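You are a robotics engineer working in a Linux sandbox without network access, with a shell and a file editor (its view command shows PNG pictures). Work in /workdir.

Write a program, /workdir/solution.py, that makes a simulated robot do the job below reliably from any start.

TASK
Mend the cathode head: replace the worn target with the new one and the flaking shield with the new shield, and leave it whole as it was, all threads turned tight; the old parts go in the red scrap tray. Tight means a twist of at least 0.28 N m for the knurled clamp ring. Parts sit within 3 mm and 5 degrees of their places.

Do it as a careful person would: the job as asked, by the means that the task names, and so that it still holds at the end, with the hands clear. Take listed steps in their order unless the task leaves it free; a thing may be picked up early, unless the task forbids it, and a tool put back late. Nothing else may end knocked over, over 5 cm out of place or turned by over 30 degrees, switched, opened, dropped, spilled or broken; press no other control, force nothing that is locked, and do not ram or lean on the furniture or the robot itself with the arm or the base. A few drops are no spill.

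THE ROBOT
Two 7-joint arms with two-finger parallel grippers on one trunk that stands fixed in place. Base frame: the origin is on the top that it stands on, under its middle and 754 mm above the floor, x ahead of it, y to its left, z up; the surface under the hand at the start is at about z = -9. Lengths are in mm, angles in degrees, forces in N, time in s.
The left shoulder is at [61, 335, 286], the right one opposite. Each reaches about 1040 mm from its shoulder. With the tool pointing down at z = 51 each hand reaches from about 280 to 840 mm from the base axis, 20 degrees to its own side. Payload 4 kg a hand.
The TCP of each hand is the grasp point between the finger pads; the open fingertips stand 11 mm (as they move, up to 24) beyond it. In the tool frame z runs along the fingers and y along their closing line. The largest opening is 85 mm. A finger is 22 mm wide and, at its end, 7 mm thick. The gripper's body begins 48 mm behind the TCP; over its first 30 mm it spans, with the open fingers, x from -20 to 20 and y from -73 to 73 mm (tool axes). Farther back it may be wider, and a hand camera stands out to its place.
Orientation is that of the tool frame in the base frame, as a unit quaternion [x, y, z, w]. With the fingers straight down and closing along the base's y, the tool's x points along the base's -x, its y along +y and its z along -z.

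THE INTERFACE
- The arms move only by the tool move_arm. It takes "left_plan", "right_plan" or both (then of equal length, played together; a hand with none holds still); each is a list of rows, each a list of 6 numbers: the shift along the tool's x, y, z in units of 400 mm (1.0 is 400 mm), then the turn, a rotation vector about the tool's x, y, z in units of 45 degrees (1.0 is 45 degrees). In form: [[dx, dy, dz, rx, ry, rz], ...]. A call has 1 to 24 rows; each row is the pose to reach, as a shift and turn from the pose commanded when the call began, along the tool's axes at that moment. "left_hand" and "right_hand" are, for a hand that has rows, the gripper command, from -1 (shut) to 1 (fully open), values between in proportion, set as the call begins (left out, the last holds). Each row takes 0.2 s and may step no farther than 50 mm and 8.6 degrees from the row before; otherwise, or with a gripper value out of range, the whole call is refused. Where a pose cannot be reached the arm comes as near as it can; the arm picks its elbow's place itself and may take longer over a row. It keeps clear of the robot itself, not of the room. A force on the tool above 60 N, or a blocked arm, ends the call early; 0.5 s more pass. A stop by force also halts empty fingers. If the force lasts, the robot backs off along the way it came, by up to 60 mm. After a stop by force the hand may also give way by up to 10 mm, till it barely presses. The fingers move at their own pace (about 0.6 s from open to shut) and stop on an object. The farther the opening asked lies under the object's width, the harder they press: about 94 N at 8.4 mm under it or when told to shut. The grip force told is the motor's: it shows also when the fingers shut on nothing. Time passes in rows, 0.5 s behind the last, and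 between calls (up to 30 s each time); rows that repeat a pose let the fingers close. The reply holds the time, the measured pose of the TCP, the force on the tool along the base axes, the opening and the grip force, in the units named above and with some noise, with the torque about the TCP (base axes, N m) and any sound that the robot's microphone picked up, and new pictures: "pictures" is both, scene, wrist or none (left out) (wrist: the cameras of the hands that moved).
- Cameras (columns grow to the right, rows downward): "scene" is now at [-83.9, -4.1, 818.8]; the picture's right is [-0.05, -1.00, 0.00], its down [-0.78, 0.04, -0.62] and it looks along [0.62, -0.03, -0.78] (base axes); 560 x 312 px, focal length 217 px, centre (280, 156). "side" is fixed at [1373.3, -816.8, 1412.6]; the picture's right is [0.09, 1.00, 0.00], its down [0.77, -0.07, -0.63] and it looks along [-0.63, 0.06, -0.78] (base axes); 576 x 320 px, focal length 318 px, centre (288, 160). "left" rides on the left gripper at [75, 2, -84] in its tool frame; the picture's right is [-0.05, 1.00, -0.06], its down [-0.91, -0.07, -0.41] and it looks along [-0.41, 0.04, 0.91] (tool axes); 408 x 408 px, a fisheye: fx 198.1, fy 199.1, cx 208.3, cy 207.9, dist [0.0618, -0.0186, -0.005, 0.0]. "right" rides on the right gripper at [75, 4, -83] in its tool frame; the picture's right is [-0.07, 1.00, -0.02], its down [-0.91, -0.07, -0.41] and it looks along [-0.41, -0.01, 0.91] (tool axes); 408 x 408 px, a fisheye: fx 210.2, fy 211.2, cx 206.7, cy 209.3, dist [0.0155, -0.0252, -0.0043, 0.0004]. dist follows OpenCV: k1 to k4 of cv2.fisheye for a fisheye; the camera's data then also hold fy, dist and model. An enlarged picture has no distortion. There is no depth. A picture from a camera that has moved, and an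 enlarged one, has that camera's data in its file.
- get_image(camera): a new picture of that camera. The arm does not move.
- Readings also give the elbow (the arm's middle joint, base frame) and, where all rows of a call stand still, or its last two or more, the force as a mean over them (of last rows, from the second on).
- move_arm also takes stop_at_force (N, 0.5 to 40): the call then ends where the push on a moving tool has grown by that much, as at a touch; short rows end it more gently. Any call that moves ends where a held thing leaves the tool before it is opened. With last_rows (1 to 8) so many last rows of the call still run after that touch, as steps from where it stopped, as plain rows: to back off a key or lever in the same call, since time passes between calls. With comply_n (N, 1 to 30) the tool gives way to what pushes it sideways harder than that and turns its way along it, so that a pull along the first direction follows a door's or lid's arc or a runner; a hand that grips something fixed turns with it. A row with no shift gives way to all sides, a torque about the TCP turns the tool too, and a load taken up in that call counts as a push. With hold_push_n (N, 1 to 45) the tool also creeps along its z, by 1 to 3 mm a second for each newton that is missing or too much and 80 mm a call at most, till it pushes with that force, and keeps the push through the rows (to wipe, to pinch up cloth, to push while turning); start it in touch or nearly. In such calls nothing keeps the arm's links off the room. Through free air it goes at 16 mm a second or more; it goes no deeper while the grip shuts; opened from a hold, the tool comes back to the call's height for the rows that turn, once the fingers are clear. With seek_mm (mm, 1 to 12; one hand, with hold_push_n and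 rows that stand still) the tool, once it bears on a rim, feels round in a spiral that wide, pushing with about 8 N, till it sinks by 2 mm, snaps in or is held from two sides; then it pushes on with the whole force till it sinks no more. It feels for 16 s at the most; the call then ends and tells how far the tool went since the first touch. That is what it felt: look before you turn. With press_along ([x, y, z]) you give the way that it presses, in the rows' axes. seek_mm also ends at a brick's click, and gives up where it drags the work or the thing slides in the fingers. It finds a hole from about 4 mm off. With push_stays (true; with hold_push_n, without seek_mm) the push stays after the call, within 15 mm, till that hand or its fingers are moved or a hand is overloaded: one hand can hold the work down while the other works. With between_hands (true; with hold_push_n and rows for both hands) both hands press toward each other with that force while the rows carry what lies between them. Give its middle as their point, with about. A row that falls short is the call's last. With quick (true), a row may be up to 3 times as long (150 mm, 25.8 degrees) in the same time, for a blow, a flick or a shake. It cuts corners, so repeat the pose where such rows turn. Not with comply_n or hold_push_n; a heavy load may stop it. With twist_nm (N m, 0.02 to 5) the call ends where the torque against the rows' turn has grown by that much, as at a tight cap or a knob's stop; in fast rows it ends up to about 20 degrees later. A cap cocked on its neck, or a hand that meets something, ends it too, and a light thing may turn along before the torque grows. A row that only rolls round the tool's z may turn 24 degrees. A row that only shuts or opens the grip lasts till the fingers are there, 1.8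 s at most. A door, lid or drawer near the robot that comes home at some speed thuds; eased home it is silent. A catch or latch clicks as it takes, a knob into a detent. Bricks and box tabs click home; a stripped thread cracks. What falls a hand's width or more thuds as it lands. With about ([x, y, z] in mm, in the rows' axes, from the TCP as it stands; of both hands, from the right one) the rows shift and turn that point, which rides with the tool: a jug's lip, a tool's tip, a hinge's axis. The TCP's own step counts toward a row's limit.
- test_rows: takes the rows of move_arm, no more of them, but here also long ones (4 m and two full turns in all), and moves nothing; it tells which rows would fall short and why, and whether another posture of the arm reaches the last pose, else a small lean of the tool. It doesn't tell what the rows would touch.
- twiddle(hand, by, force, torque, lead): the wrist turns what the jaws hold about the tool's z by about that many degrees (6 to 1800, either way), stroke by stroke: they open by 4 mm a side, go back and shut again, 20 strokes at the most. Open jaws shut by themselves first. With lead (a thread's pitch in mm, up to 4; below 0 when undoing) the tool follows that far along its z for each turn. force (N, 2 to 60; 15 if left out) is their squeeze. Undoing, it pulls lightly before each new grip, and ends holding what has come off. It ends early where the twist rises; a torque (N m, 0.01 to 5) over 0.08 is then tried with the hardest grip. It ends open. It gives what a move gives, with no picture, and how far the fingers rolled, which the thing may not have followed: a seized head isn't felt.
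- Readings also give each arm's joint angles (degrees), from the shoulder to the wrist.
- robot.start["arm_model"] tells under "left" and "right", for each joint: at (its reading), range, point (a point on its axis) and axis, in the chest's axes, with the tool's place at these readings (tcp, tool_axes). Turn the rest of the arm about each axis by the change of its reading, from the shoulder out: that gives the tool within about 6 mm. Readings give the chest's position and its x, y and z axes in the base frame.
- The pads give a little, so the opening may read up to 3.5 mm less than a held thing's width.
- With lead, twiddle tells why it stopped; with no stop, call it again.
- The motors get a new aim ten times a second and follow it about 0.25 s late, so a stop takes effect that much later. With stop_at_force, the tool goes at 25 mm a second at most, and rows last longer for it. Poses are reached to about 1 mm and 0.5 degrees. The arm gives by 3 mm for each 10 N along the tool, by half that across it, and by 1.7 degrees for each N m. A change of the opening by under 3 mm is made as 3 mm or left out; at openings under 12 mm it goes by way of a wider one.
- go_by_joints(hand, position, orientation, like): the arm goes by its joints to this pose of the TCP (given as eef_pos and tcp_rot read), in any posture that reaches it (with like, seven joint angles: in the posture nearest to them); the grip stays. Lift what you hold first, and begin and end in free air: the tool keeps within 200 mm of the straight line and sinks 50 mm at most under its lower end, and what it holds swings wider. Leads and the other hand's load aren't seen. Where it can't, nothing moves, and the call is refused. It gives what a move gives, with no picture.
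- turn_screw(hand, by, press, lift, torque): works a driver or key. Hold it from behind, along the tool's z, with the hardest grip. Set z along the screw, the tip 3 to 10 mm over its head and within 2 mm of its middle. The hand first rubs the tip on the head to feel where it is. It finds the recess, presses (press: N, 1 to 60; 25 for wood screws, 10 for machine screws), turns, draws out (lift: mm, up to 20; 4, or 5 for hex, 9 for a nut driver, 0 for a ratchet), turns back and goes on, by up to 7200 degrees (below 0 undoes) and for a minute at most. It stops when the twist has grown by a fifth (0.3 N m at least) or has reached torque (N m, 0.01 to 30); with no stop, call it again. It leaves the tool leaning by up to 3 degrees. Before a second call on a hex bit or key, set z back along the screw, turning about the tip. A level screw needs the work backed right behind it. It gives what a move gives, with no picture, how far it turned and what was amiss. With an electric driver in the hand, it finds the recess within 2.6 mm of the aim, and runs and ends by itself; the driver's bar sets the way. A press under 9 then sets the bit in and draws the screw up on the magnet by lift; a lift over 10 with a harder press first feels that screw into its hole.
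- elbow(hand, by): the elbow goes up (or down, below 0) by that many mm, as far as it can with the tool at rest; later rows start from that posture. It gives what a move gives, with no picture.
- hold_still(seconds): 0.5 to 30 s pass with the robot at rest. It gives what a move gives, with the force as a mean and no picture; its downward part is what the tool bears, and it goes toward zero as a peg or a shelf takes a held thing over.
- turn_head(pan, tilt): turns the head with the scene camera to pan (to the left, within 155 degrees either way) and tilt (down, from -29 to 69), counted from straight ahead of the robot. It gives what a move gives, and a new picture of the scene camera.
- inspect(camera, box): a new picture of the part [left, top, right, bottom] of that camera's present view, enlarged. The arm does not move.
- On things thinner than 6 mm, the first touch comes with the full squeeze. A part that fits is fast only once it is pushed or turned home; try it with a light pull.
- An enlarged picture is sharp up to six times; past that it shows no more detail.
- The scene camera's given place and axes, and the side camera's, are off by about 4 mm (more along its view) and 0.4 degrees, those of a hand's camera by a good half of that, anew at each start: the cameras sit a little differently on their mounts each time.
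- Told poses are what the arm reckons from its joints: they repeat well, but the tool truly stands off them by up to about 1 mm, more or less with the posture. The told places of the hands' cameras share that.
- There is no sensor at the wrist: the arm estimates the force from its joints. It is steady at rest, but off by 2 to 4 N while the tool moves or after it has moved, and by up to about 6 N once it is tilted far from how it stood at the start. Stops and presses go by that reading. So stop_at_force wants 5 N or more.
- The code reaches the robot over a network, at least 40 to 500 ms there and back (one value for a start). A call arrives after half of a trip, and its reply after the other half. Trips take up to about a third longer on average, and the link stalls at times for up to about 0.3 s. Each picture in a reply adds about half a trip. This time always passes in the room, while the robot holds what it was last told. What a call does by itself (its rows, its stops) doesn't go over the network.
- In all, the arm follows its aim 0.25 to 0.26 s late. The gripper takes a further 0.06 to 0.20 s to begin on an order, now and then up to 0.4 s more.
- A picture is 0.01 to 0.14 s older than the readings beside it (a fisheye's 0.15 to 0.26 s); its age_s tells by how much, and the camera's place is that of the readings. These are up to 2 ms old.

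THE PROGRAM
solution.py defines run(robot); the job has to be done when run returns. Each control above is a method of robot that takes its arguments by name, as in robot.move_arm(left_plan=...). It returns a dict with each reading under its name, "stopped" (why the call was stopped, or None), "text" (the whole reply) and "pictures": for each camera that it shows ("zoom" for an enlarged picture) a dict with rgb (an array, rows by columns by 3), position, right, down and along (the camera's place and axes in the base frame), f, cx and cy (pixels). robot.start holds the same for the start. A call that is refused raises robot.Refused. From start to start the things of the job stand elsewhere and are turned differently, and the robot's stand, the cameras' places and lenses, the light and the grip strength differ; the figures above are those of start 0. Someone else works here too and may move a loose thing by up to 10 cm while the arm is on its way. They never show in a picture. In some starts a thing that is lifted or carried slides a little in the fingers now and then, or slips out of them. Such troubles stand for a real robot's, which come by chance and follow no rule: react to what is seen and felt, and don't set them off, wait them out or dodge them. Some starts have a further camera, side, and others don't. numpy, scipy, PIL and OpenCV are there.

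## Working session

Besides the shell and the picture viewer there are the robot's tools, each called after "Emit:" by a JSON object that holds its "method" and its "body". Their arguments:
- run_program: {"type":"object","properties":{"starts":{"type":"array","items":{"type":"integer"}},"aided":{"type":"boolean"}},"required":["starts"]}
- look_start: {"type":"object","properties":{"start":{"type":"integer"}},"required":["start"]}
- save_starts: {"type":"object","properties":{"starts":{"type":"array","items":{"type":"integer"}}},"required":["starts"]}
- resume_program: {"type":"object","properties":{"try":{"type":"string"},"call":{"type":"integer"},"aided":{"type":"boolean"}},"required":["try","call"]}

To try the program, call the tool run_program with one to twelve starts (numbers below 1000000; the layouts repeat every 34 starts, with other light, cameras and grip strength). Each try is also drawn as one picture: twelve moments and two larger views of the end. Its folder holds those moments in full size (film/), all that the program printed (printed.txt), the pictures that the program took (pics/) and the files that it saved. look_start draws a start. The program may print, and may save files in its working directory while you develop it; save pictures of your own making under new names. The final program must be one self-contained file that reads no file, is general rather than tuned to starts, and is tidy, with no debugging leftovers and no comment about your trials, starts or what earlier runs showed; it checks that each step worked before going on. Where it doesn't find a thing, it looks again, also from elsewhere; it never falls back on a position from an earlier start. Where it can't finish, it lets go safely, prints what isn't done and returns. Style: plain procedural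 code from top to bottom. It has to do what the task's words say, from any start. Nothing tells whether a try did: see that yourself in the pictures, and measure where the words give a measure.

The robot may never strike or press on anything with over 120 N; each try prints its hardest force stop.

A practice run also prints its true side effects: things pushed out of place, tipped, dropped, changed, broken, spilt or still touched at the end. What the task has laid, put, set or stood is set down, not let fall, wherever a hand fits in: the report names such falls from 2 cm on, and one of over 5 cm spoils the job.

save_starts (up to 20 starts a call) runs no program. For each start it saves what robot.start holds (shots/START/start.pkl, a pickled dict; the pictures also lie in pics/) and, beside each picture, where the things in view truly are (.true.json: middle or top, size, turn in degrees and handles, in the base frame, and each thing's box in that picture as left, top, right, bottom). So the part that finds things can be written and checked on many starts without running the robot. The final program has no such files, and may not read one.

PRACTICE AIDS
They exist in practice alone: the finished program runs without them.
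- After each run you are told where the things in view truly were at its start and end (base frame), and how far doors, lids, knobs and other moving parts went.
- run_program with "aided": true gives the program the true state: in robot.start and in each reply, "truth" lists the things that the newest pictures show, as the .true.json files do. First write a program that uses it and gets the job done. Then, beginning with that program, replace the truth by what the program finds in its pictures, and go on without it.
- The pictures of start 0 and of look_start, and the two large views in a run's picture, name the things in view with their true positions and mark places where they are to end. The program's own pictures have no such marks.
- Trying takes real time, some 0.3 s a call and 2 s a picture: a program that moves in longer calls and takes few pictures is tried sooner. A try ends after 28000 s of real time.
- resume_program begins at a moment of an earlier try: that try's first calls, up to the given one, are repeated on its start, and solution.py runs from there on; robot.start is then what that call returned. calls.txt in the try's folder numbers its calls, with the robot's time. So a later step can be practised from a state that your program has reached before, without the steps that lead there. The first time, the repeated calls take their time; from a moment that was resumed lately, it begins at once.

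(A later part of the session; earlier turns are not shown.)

Emit:
{"method": "run_program", "body": {"starts": [101,102,103,104,105,106,107,108,109,110,111,112]}}

```text
start 101: the program ran to its end; ended at 507 s after 287 calls; force stops 0; side effects: none; picture: runs/048_start101/film.png
truly, at the start (base frame, mm): cathode head middle [396.0, -175.0, 22.0], turned -72.0 degrees; new target middle [288.0, 61.0, 7.0], turned 98.0 degrees; knurled clamp ring middle [396.0, -175.0, 43.0], turned -72.0 degrees; new shield middle [194.0, 26.0, 20.0], turned -38.0 degrees; worn target middle [396.0, -175.0, 45.0], turned -72.0 degrees; flaking shield middle [396.0, -175.0, 37.0], turned -72.0 degrees; scrap tray top [297.0, -346.0, 6.0], turned 95.0 degrees; sputter leaflet middle [608.0, -179.0, 121.0], turned -92.0 degrees; red scrap tray middle [297.0, -346.0, 13.0], turned 95.0 degrees; sputter head kit board middle [349.0, -144.0, -2.0], turned -93.0 degrees
truly, at the end (base frame, mm): cathode head middle [395.0, -175.0, 22.0], turned -74.0 degrees; new target middle [395.0, -175.0, 45.0], turned 63.0 degrees; knurled clamp ring middle [395.0, -175.0, 43.0], turned 102.0 degrees; new shield middle [395.0, -175.0, 37.0], turned -97.0 degrees; worn target middle [267.0, -301.0, 11.0], turned -90.0 degrees; flaking shield middle [313.0, -386.0, 27.0], turned -110.0 degrees; scrap tray top [297.0, -345.0, 6.0], turned 95.0 degrees
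The new parts are on and the old ones in the tray. The clamp ring bore 0.79 N m.

start 102: the program ran to its end; ended at 503 s after 268 calls; force stops 0; side effects: none; picture: runs/048_start102/film.png
truly, at the start (base frame, mm): cathode head middle [712.0, -75.0, 19.0], turned -6.0 degrees; new target middle [488.0, -87.0, 4.0], turned -89.0 degrees; knurled clamp ring middle [712.0, -75.0, 41.0], turned -6.0 degrees; new shield middle [549.0, -220.0, 13.0], turned -23.0 degrees; worn target middle [712.0, -75.0, 43.0], turned -6.0 degrees; flaking shield middle [712.0, -75.0, 35.0], turned -6.0 degrees; scrap tray top [892.0, -109.0, 3.0], turned 180.0 degrees; blue lab t-shirt middle [205.0, -58.0, 34.0], its own corners (two of the hem, then the upper outer ends) [[299.0, -61.0, -6.0], [192.0, -76.0, -8.0], [300.0, 61.0, 2.0], [267.0, -125.0, -8.0]], the middle of its top edge [99.0, -13.0, -5.0], 12% lying open; sputter head kit board middle [714.0, -43.0, -5.0], turned -7.0 degrees
truly, at the end (base frame, mm): cathode head middle [716.0, -73.0, 19.0], turned -7.0 degrees; new target middle [717.0, -73.0, 43.0], turned -98.0 degrees; knurled clamp ring middle [716.0, -73.0, 41.0], turned 80.0 degrees; new shield middle [716.0, -73.0, 35.0], turned -15.0 degrees; worn target middle [857.0, -132.0, 8.0], turned -59.0 degrees; flaking shield middle [922.0, -97.0, 25.0], turned 3.0 degrees; scrap tray top [893.0, -108.0, 3.0], turned 180.0 degrees
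The new parts are on and the old ones in the tray. The clamp ring bore 0.77 N m.

start 103: the program ran to its end; ended at 538 s after 280 calls; force stops 0; side effects: none; picture: runs/048_start103/film.png
truly, at the start (base frame, mm): cathode head middle [734.0, -90.0, 27.0], turned 22.0 degrees; new target middle [713.0, -267.0, 11.0], turned 70.0 degrees; new shield middle [461.0, -171.0, 29.0], turned 10.0 degrees; flaking shield middle [734.0, -90.0, 44.0], turned 22.0 degrees; scrap tray top [907.0, -212.0, 9.0], turned 166.0 degrees; sputter leaflet middle [769.0, 131.0, 129.0], turned -13.0 degrees; blue lab t-shirt middle [205.0, -73.0, 41.0], its own corners (two of the hem, then the upper outer ends) [[298.0, -86.0, 1.0], [190.0, -90.0, -1.0], [311.0, 35.0, 9.0], [259.0, -147.0, -2.0]], the middle of its top edge [104.0, -18.0, 2.0], 12% lying open; sputter head kit board middle [707.0, -122.0, 1.0], turned -11.0 degrees
truly, at the end (base frame, mm): cathode head middle [735.0, -90.0, 27.0], turned 22.0 degrees; new target middle [735.0, -90.0, 54.0], turned 84.0 degrees; knurled clamp ring middle [735.0, -90.0, 51.0], turned -70.0 degrees; new shield middle [735.0, -90.0, 44.0], turned 8.0 degrees; worn target middle [857.0, -224.0, 15.0], turned 25.0 degrees; flaking shield middle [940.0, -216.0, 33.0], turned 10.0 degrees; scrap tray top [908.0, -212.0, 9.0], turned 166.0 degrees
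The new parts are on and the old ones in the tray. The clamp ring bore 0.70 N m.

start 104: the program ran to its end; ended at 656 s after 300 calls; force stops 0; side effects: none; picture: runs/048_start104/film.png
truly, at the start (base frame, mm): cathode head middle [719.0, 97.0, 20.0], turned -9.0 degrees; new target middle [460.0, 63.0, 5.0], turned -89.0 degrees; knurled clamp ring middle [719.0, 97.0, 41.0], turned -9.0 degrees; new shield middle [531.0, -62.0, 21.0], turned -32.0 degrees; worn target middle [719.0, 97.0, 43.0], turned -9.0 degrees; flaking shield middle [719.0, 97.0, 35.0], turned -9.0 degrees; scrap tray top [921.0, 92.0, 4.0], turned -165.0 degrees; sputter leaflet middle [646.0, 358.0, 118.0], turned 8.0 degrees; blue lab t-shirt middle [208.0, -31.0, 36.0], its own corners (two of the hem, then the upper outer ends) [[299.0, -8.0, -4.0], [200.0, -51.0, -6.0], [267.0, 109.0, 4.0], [285.0, -79.0, -7.0]], the middle of its top edge [93.0, -16.0, -3.0], 12% lying open; sputter head kit board middle [700.0, 104.0, -4.0], turned 9.0 degrees
truly, at the end (base frame, mm): cathode head middle [721.0, 96.0, 20.0], turned -9.0 degrees; new target middle [721.0, 96.0, 43.0], turned -75.0 degrees; knurled clamp ring middle [721.0, 96.0, 41.0], turned 41.0 degrees; new shield middle [721.0, 96.0, 35.0], turned -11.0 degrees; worn target middle [879.0, 101.0, 9.0], turned 39.0 degrees; flaking shield middle [956.0, 89.0, 25.0], turned -33.0 degrees; scrap tray top [923.0, 91.0, 4.0], turned -165.0 degrees
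Trying again: the clamp ring is not in the fingers
The new parts are on and the old ones in the tray. The clamp ring bore 0.83 N m.

start 105: the program ran to its end; ended at 576 s after 305 calls; force stops 0; side effects: none; picture: runs/048_start105/film.png
truly, at the start (base frame, mm): cathode head middle [652.0, 97.0, 20.0], turned 10.0 degrees; new target middle [701.0, -29.0, 4.0], turned 179.0 degrees; knurled clamp ring middle [652.0, 97.0, 43.0], turned 10.0 degrees; new shield middle [575.0, -53.0, 22.0], turned 23.0 degrees; worn target middle [652.0, 97.0, 46.0], turned 10.0 degrees; flaking shield middle [652.0, 97.0, 37.0], turned 10.0 degrees; scrap tray top [866.0, 76.0, 3.0], turned -162.0 degrees; sputter leaflet middle [694.0, 351.0, 117.0], turned 8.0 degrees; sputter head kit board middle [681.0, 94.0, -5.0], turned 7.0 degrees; blue lab t-shirt middle [186.0, -28.0, 34.0], its own corners (two of the hem, then the upper outer ends) [[278.0, -8.0, -6.0], [178.0, -48.0, -8.0], [249.0, 110.0, 2.0], [262.0, -79.0, -8.0]], the middle of its top edge [72.0, -11.0, -5.0], 12% lying open
truly, at the end (base frame, mm): cathode head middle [653.0, 96.0, 20.0], turned 10.0 degrees; new target middle [653.0, 96.0, 46.0], turned -116.0 degrees; knurled clamp ring middle [653.0, 96.0, 43.0], turned -140.0 degrees; new shield middle [653.0, 96.0, 37.0], turned 42.0 degrees; worn target middle [810.0, 81.0, 8.0], turned 13.0 degrees; flaking shield middle [910.0, 84.0, 26.0], turned 14.0 degrees; scrap tray top [867.0, 75.0, 3.0], turned -163.0 degrees
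Trying again: the new target is not in the fingers
Trying again: the new shield is not in the fingers
The new parts are on and the old ones in the tray. The clamp ring bore 0.52 N m.

start 106: the program ran to its end; ended at 587 s after 278 calls; force stops 0; side effects: none; picture: runs/048_start106/film.png
truly, at the start (base frame, mm): cathode head middle [368.0, -174.0, 24.0], turned -78.0 degrees; new target middle [262.0, -22.0, 10.0], turned -180.0 degrees; knurled clamp ring middle [368.0, -174.0, 46.0], turned 65.0 degrees; new shield middle [186.0, -14.0, 24.0], turned 179.0 degrees; worn target middle [368.0, -174.0, 48.0], turned -78.0 degrees; flaking shield middle [368.0, -174.0, 39.0], turned -78.0 degrees; scrap tray top [348.0, -396.0, 9.0], turned 111.0 degrees; sputter leaflet middle [640.0, -118.0, 134.0], turned -81.0 degrees; red scrap tray middle [348.0, -396.0, 14.0], turned 111.0 degrees; sputter head kit board middle [372.0, -179.0, 1.0], turned -81.0 degrees
truly, at the end (base frame, mm): cathode head middle [368.0, -174.0, 24.0], turned -78.0 degrees; new target middle [368.0, -174.0, 48.0], turned -179.0 degrees; knurled clamp ring middle [368.0, -174.0, 45.0], turned -177.0 degrees; new shield middle [368.0, -174.0, 39.0], turned 124.0 degrees; worn target middle [312.0, -366.0, 14.0], turned -114.0 degrees; flaking shield middle [372.0, -423.0, 30.0], turned -121.0 degrees; scrap tray top [348.0, -396.0, 9.0], turned 111.0 degrees
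The new parts are on and the old ones in the tray. The clamp ring bore 0.68 N m.

start 107: the program ran to its end; ended at 739 s after 310 calls; force stops 0; side effects: none; picture: runs/048_start107/film.png
truly, at the start (base frame, mm): cathode head middle [667.0, 119.0, 21.0], turned -3.0 degrees; new target middle [477.0, -35.0, 3.0], turned -160.0 degrees; knurled clamp ring middle [667.0, 119.0, 44.0], turned -102.0 degrees; new shield middle [553.0, 53.0, 22.0], turned -13.0 degrees; worn target middle [667.0, 119.0, 46.0], turned -3.0 degrees; flaking shield middle [667.0, 119.0, 37.0], turned -3.0 degrees; scrap tray top [860.0, 162.0, 3.0], turned -160.0 degrees; sputter leaflet middle [586.0, 421.0, 125.0], turned 15.0 degrees; sputter head kit board middle [650.0, 156.0, -5.0], turned 14.0 degrees; blue lab t-shirt middle [177.0, -3.0, 35.0], its own corners (two of the hem, then the upper outer ends) [[267.0, 25.0, -5.0], [171.0, -24.0, -7.0], [228.0, 140.0, 3.0], [257.0, -47.0, -7.0]], the middle of its top edge [62.0, 5.0, -4.0], 12% lying open
truly, at the end (base frame, mm): cathode head middle [668.0, 119.0, 21.0], turned -3.0 degrees; new target middle [668.0, 118.0, 46.0], turned -136.0 degrees; knurled clamp ring middle [668.0, 119.0, 43.0], turned 109.0 degrees; new shield middle [668.0, 119.0, 37.0], turned -18.0 degrees; worn target middle [816.0, 164.0, 9.0], turned 93.0 degrees; flaking shield middle [892.0, 170.0, 26.0], turned -10.0 degrees; scrap tray top [860.0, 162.0, 3.0], turned -159.0 degrees
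The new parts are on and the old ones in the tray. The clamp ring bore 0.71 N m.

start 108: the program ran to its end; ended at 575 s after 262 calls; force stops 0; side effects: none; picture: runs/048_start108/film.png
truly, at the start (base frame, mm): cathode head middle [688.0, 115.0, 23.0], turned -3.0 degrees; new target middle [535.0, 4.0, 8.0], turned 33.0 degrees; new shield middle [479.0, 47.0, 24.0], turned 105.0 degrees; worn target middle [688.0, 115.0, 47.0], turned -3.0 degrees; flaking shield middle [688.0, 115.0, 38.0], turned -3.0 degrees; scrap tray top [867.0, 147.0, 7.0], turned -176.0 degrees; sputter leaflet middle [608.0, 408.0, 135.0], turned 11.0 degrees; sputter head kit board middle [665.0, 141.0, -1.0], turned 11.0 degrees; blue lab t-shirt middle [179.0, -13.0, 39.0], its own corners (two of the hem, then the upper outer ends) [[269.0, 13.0, -1.0], [172.0, -34.0, -3.0], [233.0, 129.0, 7.0], [258.0, -58.0, -4.0]], the middle of its top edge [64.0, -3.0, 0.0], 12% lying open
truly, at the end (base frame, mm): cathode head middle [690.0, 114.0, 23.0], turned -5.0 degrees; new target middle [690.0, 114.0, 47.0], turned 46.0 degrees; knurled clamp ring middle [690.0, 114.0, 44.0], turned 140.0 degrees; new shield middle [690.0, 114.0, 38.0], turned 125.0 degrees; worn target middle [815.0, 171.0, 12.0], turned 49.0 degrees; flaking shield middle [915.0, 131.0, 29.0], turned 3.0 degrees; scrap tray top [868.0, 147.0, 7.0], turned -176.0 degrees
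The new parts are on and the old ones in the tray. The clamp ring bore 0.78 N m.

start 109: the program ran to its end; ended at 580 s after 288 calls; force stops 0; side effects: none; picture: runs/048_start109/film.png
truly, at the start (base frame, mm): cathode head middle [303.0, -362.0, 23.0], turned -74.0 degrees; new target middle [195.0, -245.0, 7.0], turned -95.0 degrees; knurled clamp ring middle [303.0, -362.0, 44.0], turned -74.0 degrees; new shield middle [183.0, -176.0, 24.0], turned 98.0 degrees; worn target middle [303.0, -362.0, 47.0], turned -74.0 degrees; flaking shield middle [303.0, -362.0, 38.0], turned -74.0 degrees; scrap tray top [252.0, -596.0, 6.0], turned 97.0 degrees; sputter leaflet middle [561.0, -389.0, 117.0], turned -91.0 degrees; sputter head kit board middle [302.0, -376.0, -2.0], turned -92.0 degrees; red scrap tray middle [252.0, -596.0, 12.0], turned 97.0 degrees; blue lab t-shirt middle [247.0, 122.0, 38.0], its own corners (two of the hem, then the upper outer ends) [[254.0, 28.0, -2.0], [228.0, 133.0, -4.0], [375.0, 39.0, 6.0], [186.0, 53.0, -5.0]], the middle of its top edge [281.0, 232.0, -1.0], 12% lying open
truly, at the end (base frame, mm): cathode head middle [304.0, -362.0, 23.0], turned -74.0 degrees; new target middle [304.0, -362.0, 47.0], turned -179.0 degrees; knurled clamp ring middle [304.0, -362.0, 44.0], turned -36.0 degrees; new shield middle [304.0, -362.0, 38.0], turned 39.0 degrees; worn target middle [219.0, -544.0, 11.0], turned -104.0 degrees; flaking shield middle [264.0, -641.0, 28.0], turned -123.0 degrees; scrap tray top [252.0, -596.0, 6.0], turned 97.0 degrees
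The new parts are on and the old ones in the tray. The clamp ring bore 0.47 N m.

start 110: the program ran to its end; ended at 536 s after 272 calls; force stops 0; side effects: none; picture: runs/048_start110/film.png
truly, at the start (base frame, mm): cathode head middle [712.0, 74.0, 22.0], turned -8.0 degrees; new target middle [662.0, -48.0, 6.0], turned -128.0 degrees; new shield middle [482.0, -78.0, 24.0], turned 153.0 degrees; worn target middle [712.0, 74.0, 48.0], turned -8.0 degrees; flaking shield middle [712.0, 74.0, 39.0], turned -8.0 degrees; scrap tray top [899.0, -11.0, 4.0], turned -180.0 degrees; sputter leaflet middle [710.0, 300.0, 126.0], turned 0.0 degrees; blue lab t-shirt middle [184.0, -39.0, 35.0], its own corners (two of the hem, then the upper outer ends) [[278.0, -29.0, -5.0], [174.0, -58.0, -7.0], [263.0, 91.0, 3.0], [254.0, -97.0, -7.0]], the middle of its top edge [73.0, -8.0, -4.0], 12% lying open; sputter head kit board middle [703.0, 30.0, -4.0], turned 2.0 degrees
truly, at the end (base frame, mm): cathode head middle [713.0, 74.0, 22.0], turned -8.0 degrees; new target middle [714.0, 74.0, 48.0], turned -117.0 degrees; knurled clamp ring middle [713.0, 74.0, 46.0], turned -158.0 degrees; new shield middle [713.0, 74.0, 39.0], turned 160.0 degrees; worn target middle [852.0, 10.0, 10.0], turned 35.0 degrees; flaking shield middle [936.0, -21.0, 28.0], turned -56.0 degrees; scrap tray top [900.0, -11.0, 4.0], turned -180.0 degrees
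The new parts are on and the old ones in the tray. The clamp ring bore 0.61 N m.

start 111: the program ran to its end; ended at 505 s after 271 calls; force stops 0; side effects: none; picture: runs/048_start111/film.png
truly, at the start (base frame, mm): cathode head middle [669.0, 69.0, 27.0], turned -2.0 degrees; new target middle [541.0, 17.0, 12.0], turned 177.0 degrees; new shield middle [500.0, -26.0, 28.0], turned 26.0 degrees; worn target middle [669.0, 69.0, 50.0], turned -2.0 degrees; flaking shield middle [669.0, 69.0, 41.0], turned -2.0 degrees; scrap tray top [908.0, 51.0, 11.0], turned -171.0 degrees; sputter leaflet middle [704.0, 359.0, 135.0], turned 7.0 degrees; blue lab t-shirt middle [188.0, -22.0, 42.0], its own corners (two of the hem, then the upper outer ends) [[280.0, -3.0, 2.0], [180.0, -42.0, 0.0], [253.0, 115.0, 11.0], [263.0, -73.0, 0.0]], the middle of its top edge [74.0, -3.0, 4.0], 12% lying open; sputter head kit board middle [685.0, 93.0, 3.0], turned 7.0 degrees
truly, at the end (base frame, mm): cathode head middle [670.0, 69.0, 27.0], turned -2.0 degrees; new target middle [670.0, 69.0, 50.0], turned 142.0 degrees; knurled clamp ring middle [670.0, 69.0, 48.0], turned -151.0 degrees; new shield middle [670.0, 69.0, 41.0], turned 42.0 degrees; worn target middle [858.0, 63.0, 16.0], turned -11.0 degrees; flaking shield middle [951.0, 41.0, 32.0], turned 4.0 degrees; scrap tray top [909.0, 50.0, 11.0], turned -171.0 degrees
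The new parts are on and the old ones in the tray. The clamp ring bore 0.48 N m.

start 112: the program ran to its end; ended at 527 s after 267 calls; force stops 0; side effects: none; picture: runs/048_start112/film.png
truly, at the start (base frame, mm): cathode head middle [735.0, 141.0, 20.0], turned 16.0 degrees; new target middle [530.0, -33.0, 5.0], turned -80.0 degrees; knurled clamp ring middle [735.0, 141.0, 41.0], turned 16.0 degrees; new shield middle [550.0, 62.0, 21.0], turned 151.0 degrees; worn target middle [735.0, 141.0, 44.0], turned 16.0 degrees; flaking shield middle [735.0, 141.0, 35.0], turned 16.0 degrees; scrap tray top [901.0, 180.0, 4.0], turned -154.0 degrees; sputter leaflet middle [628.0, 430.0, 128.0], turned 13.0 degrees; blue lab t-shirt middle [223.0, -6.0, 36.0], its own corners (two of the hem, then the upper outer ends) [[312.0, 25.0, -4.0], [217.0, -26.0, -6.0], [270.0, 139.0, 4.0], [304.0, -47.0, -7.0]], the middle of its top edge [107.0, 0.0, -3.0], 12% lying open; sputter head kit board middle [700.0, 164.0, -4.0], turned 15.0 degrees
truly, at the end (base frame, mm): cathode head middle [736.0, 141.0, 20.0], turned 16.0 degrees; new target middle [736.0, 141.0, 44.0], turned -58.0 degrees; knurled clamp ring middle [736.0, 141.0, 41.0], turned -63.0 degrees; new shield middle [736.0, 141.0, 35.0], turned 164.0 degrees; worn target middle [855.0, 182.0, 9.0], turned 21.0 degrees; flaking shield middle [938.0, 185.0, 25.0], turned 37.0 degrees; scrap tray top [901.0, 180.0, 4.0], turned -154.0 degrees
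The new parts are on and the old ones in the tray. The clamp ring bore 0.67 N m.
```

View /workdir/runs/048_start105/film.png

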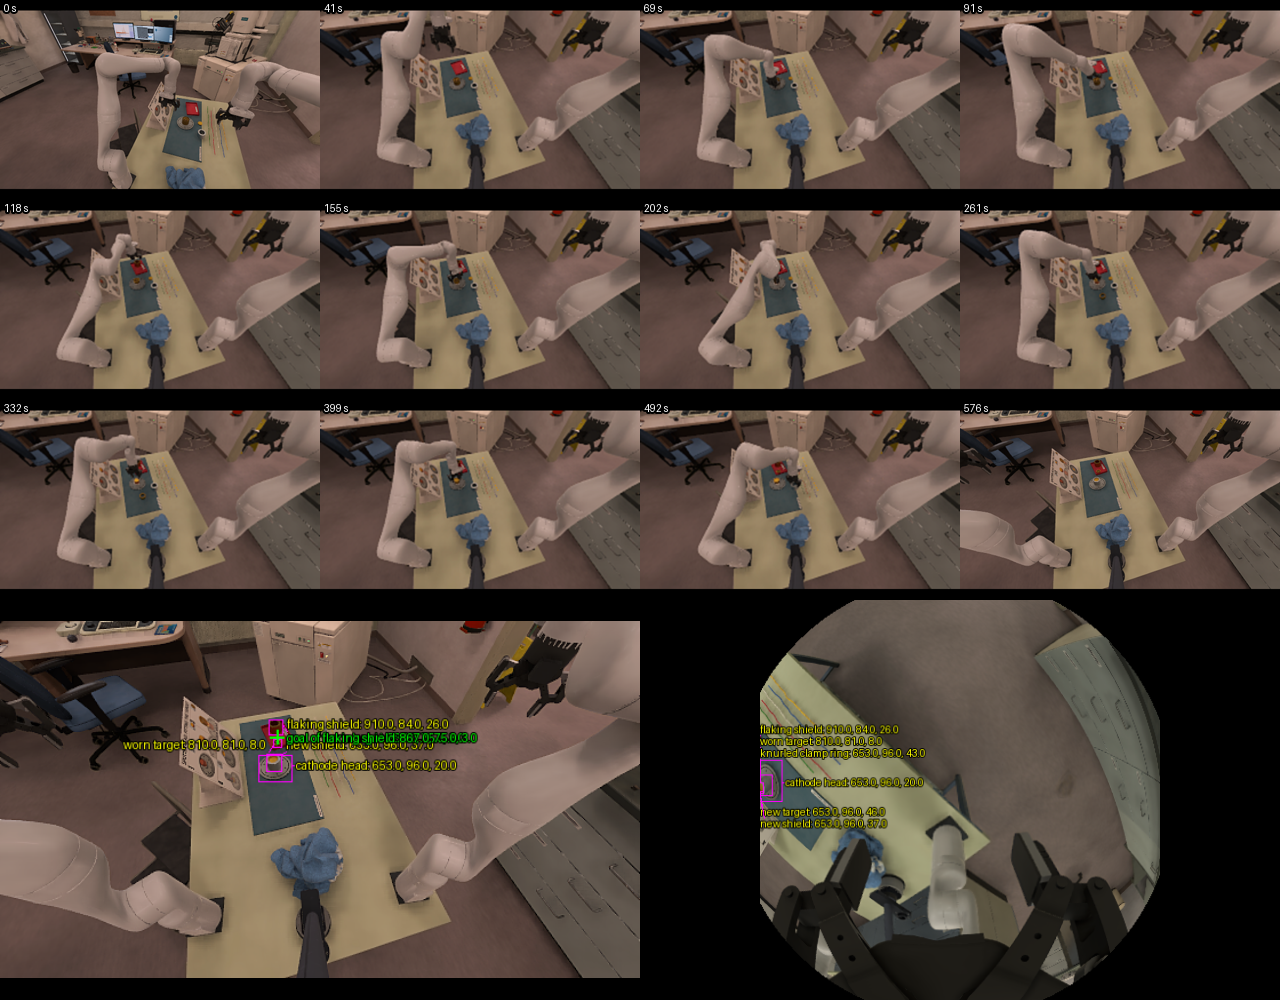

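View /workdir/runs/048_start104/film.png

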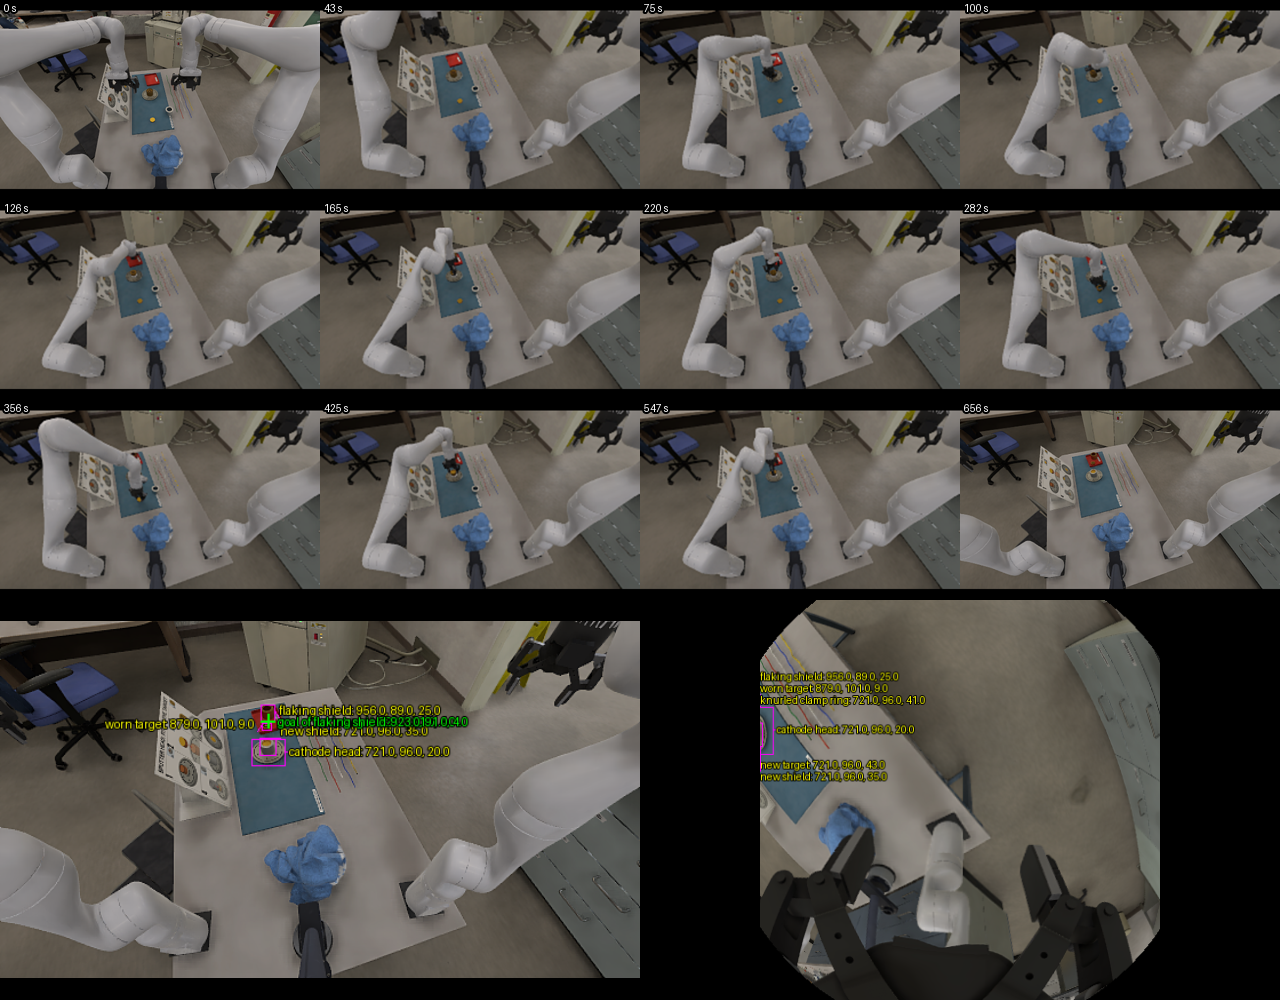

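```bash
cd /workdir && head -5 runs/048_start105/calls.txt | cut -c1-300; for s in 101 102 103 104 105 106 107 108 109 110 111 112; do echo "== $s"; grep -i -n "thud\|left the\|leaves\|slip\|crack\|fell" runs/048_start$s/calls.txt | cut -c1-260; done; grep -n "not in the fingers" -B8 src/e_handle.py
```

```text
1 1.3 s move_arm
2 9.5 s go_by_joints
3 10.5 s move_arm
4 18.5 s go_by_joints
5 19.9 s turn_head
== 101
== 102
== 103
== 104
== 105
== 106
== 107
== 108
== 109
== 110
== 111
== 112
5-
6-def check_hold(hand):
7-    name = W["held"][0]
8-    if W["reply"][hand + "_grip_force"] < 8 or abs(opening(hand) - 2 * shape(name, "radius")) > 3.6:
9-        record(name, on_board(name, held_pose(hand)[0]), UP)
10-        record("head", *W["at"]["head"])
11-        W["held"] = None
12-        fingers(hand, 2 * shape(name, "radius") + PLAY)
13:        raise Setback(f"the {name} is not in the fingers")
```

View /workdir/runs/048_start107/film.png

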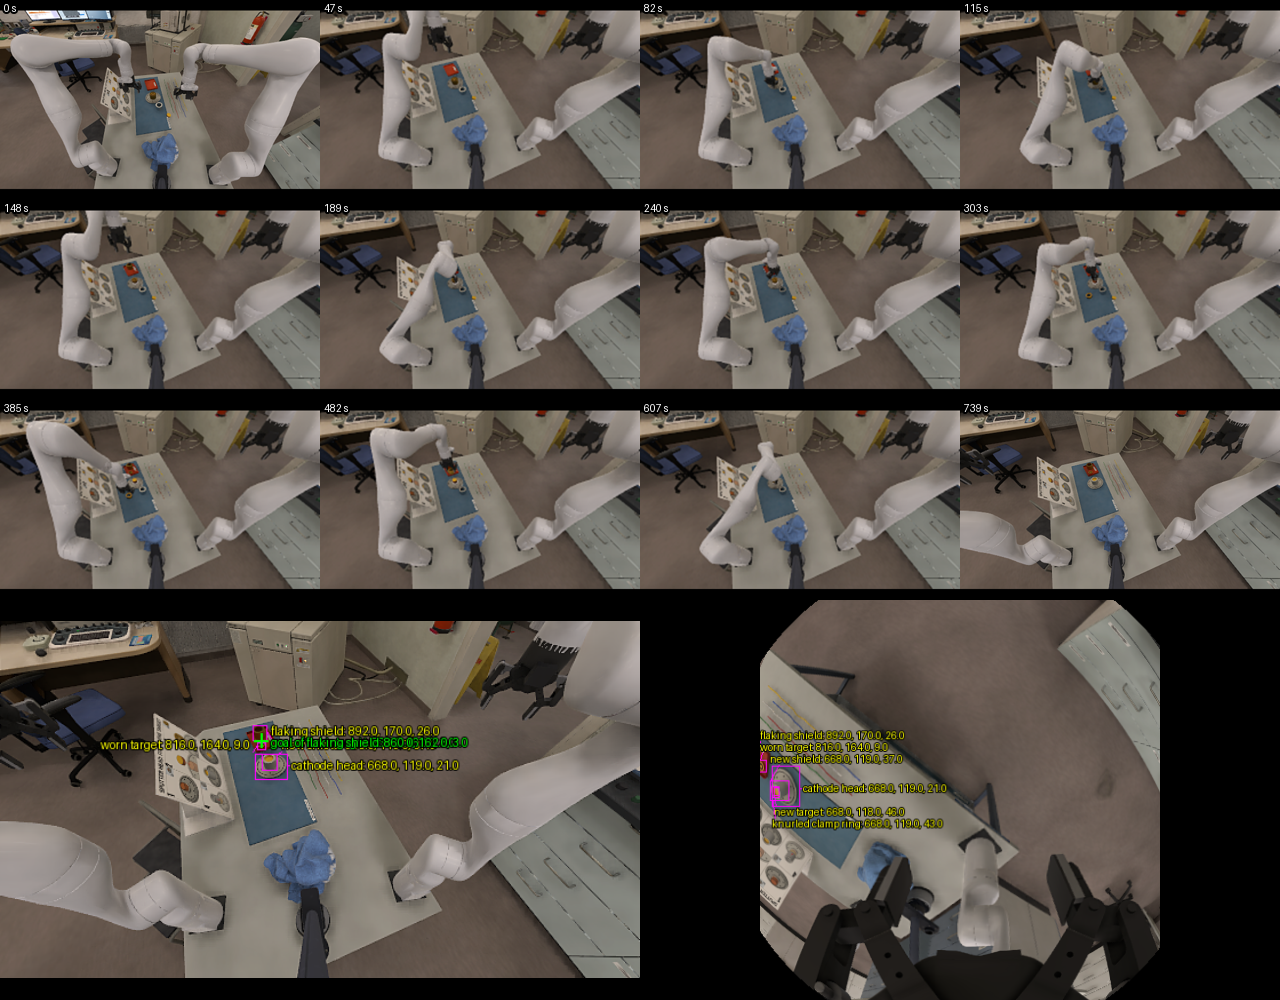

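```bash
cd /workdir && cmp solution.py runs/048_start112/solution.py && echo identical; grep -n "^\s*#\|  # " solution.py; grep -n "^import\|^from\|print(" solution.py; python -m pyflakes solution.py 2>&1 | head
```

```text
identical
202:# Shapes at scale 1. A part's pose is the middle of its top face and its axis (the head's: the flange's top).
203:# Of the top face: its colour, the radii at which that is read, and the circles that are seen on it.
204:# A circle: radius, depth under the face, sign of the brightness step outward (0: either), weight.
205:# The bore is the inner radius at a hollow part's foot.
526:# Heights over the flange at scale 1: of each part's top in its place, and of the post's rim.
866:# How far under a part's top the pads' line crosses its axis, and how far the fingertips reach on from there.
1350:# The thread's pitch in mm, strokes in degrees, the twist that is aimed at and the least that counts as tight in N m.
1:import cv2
2:import numpy as np
3:from scipy.spatial.distance import cdist
4:from scipy.spatial.transform import Rotation
853:            print("Trying again:", reason)
1494:        print("While setting down:", reason)
1519:        print(f"The new parts are on and the old ones in the tray. The clamp ring bore {W['twist']:.2f} N m.")
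1521:            print("Not done for sure: tightening the clamp ring")
1523:        print(f"Stopped because {reason}. Not done:", "; ".join(step[0] for step in steps))
python3.13: No module named pyflakes
```

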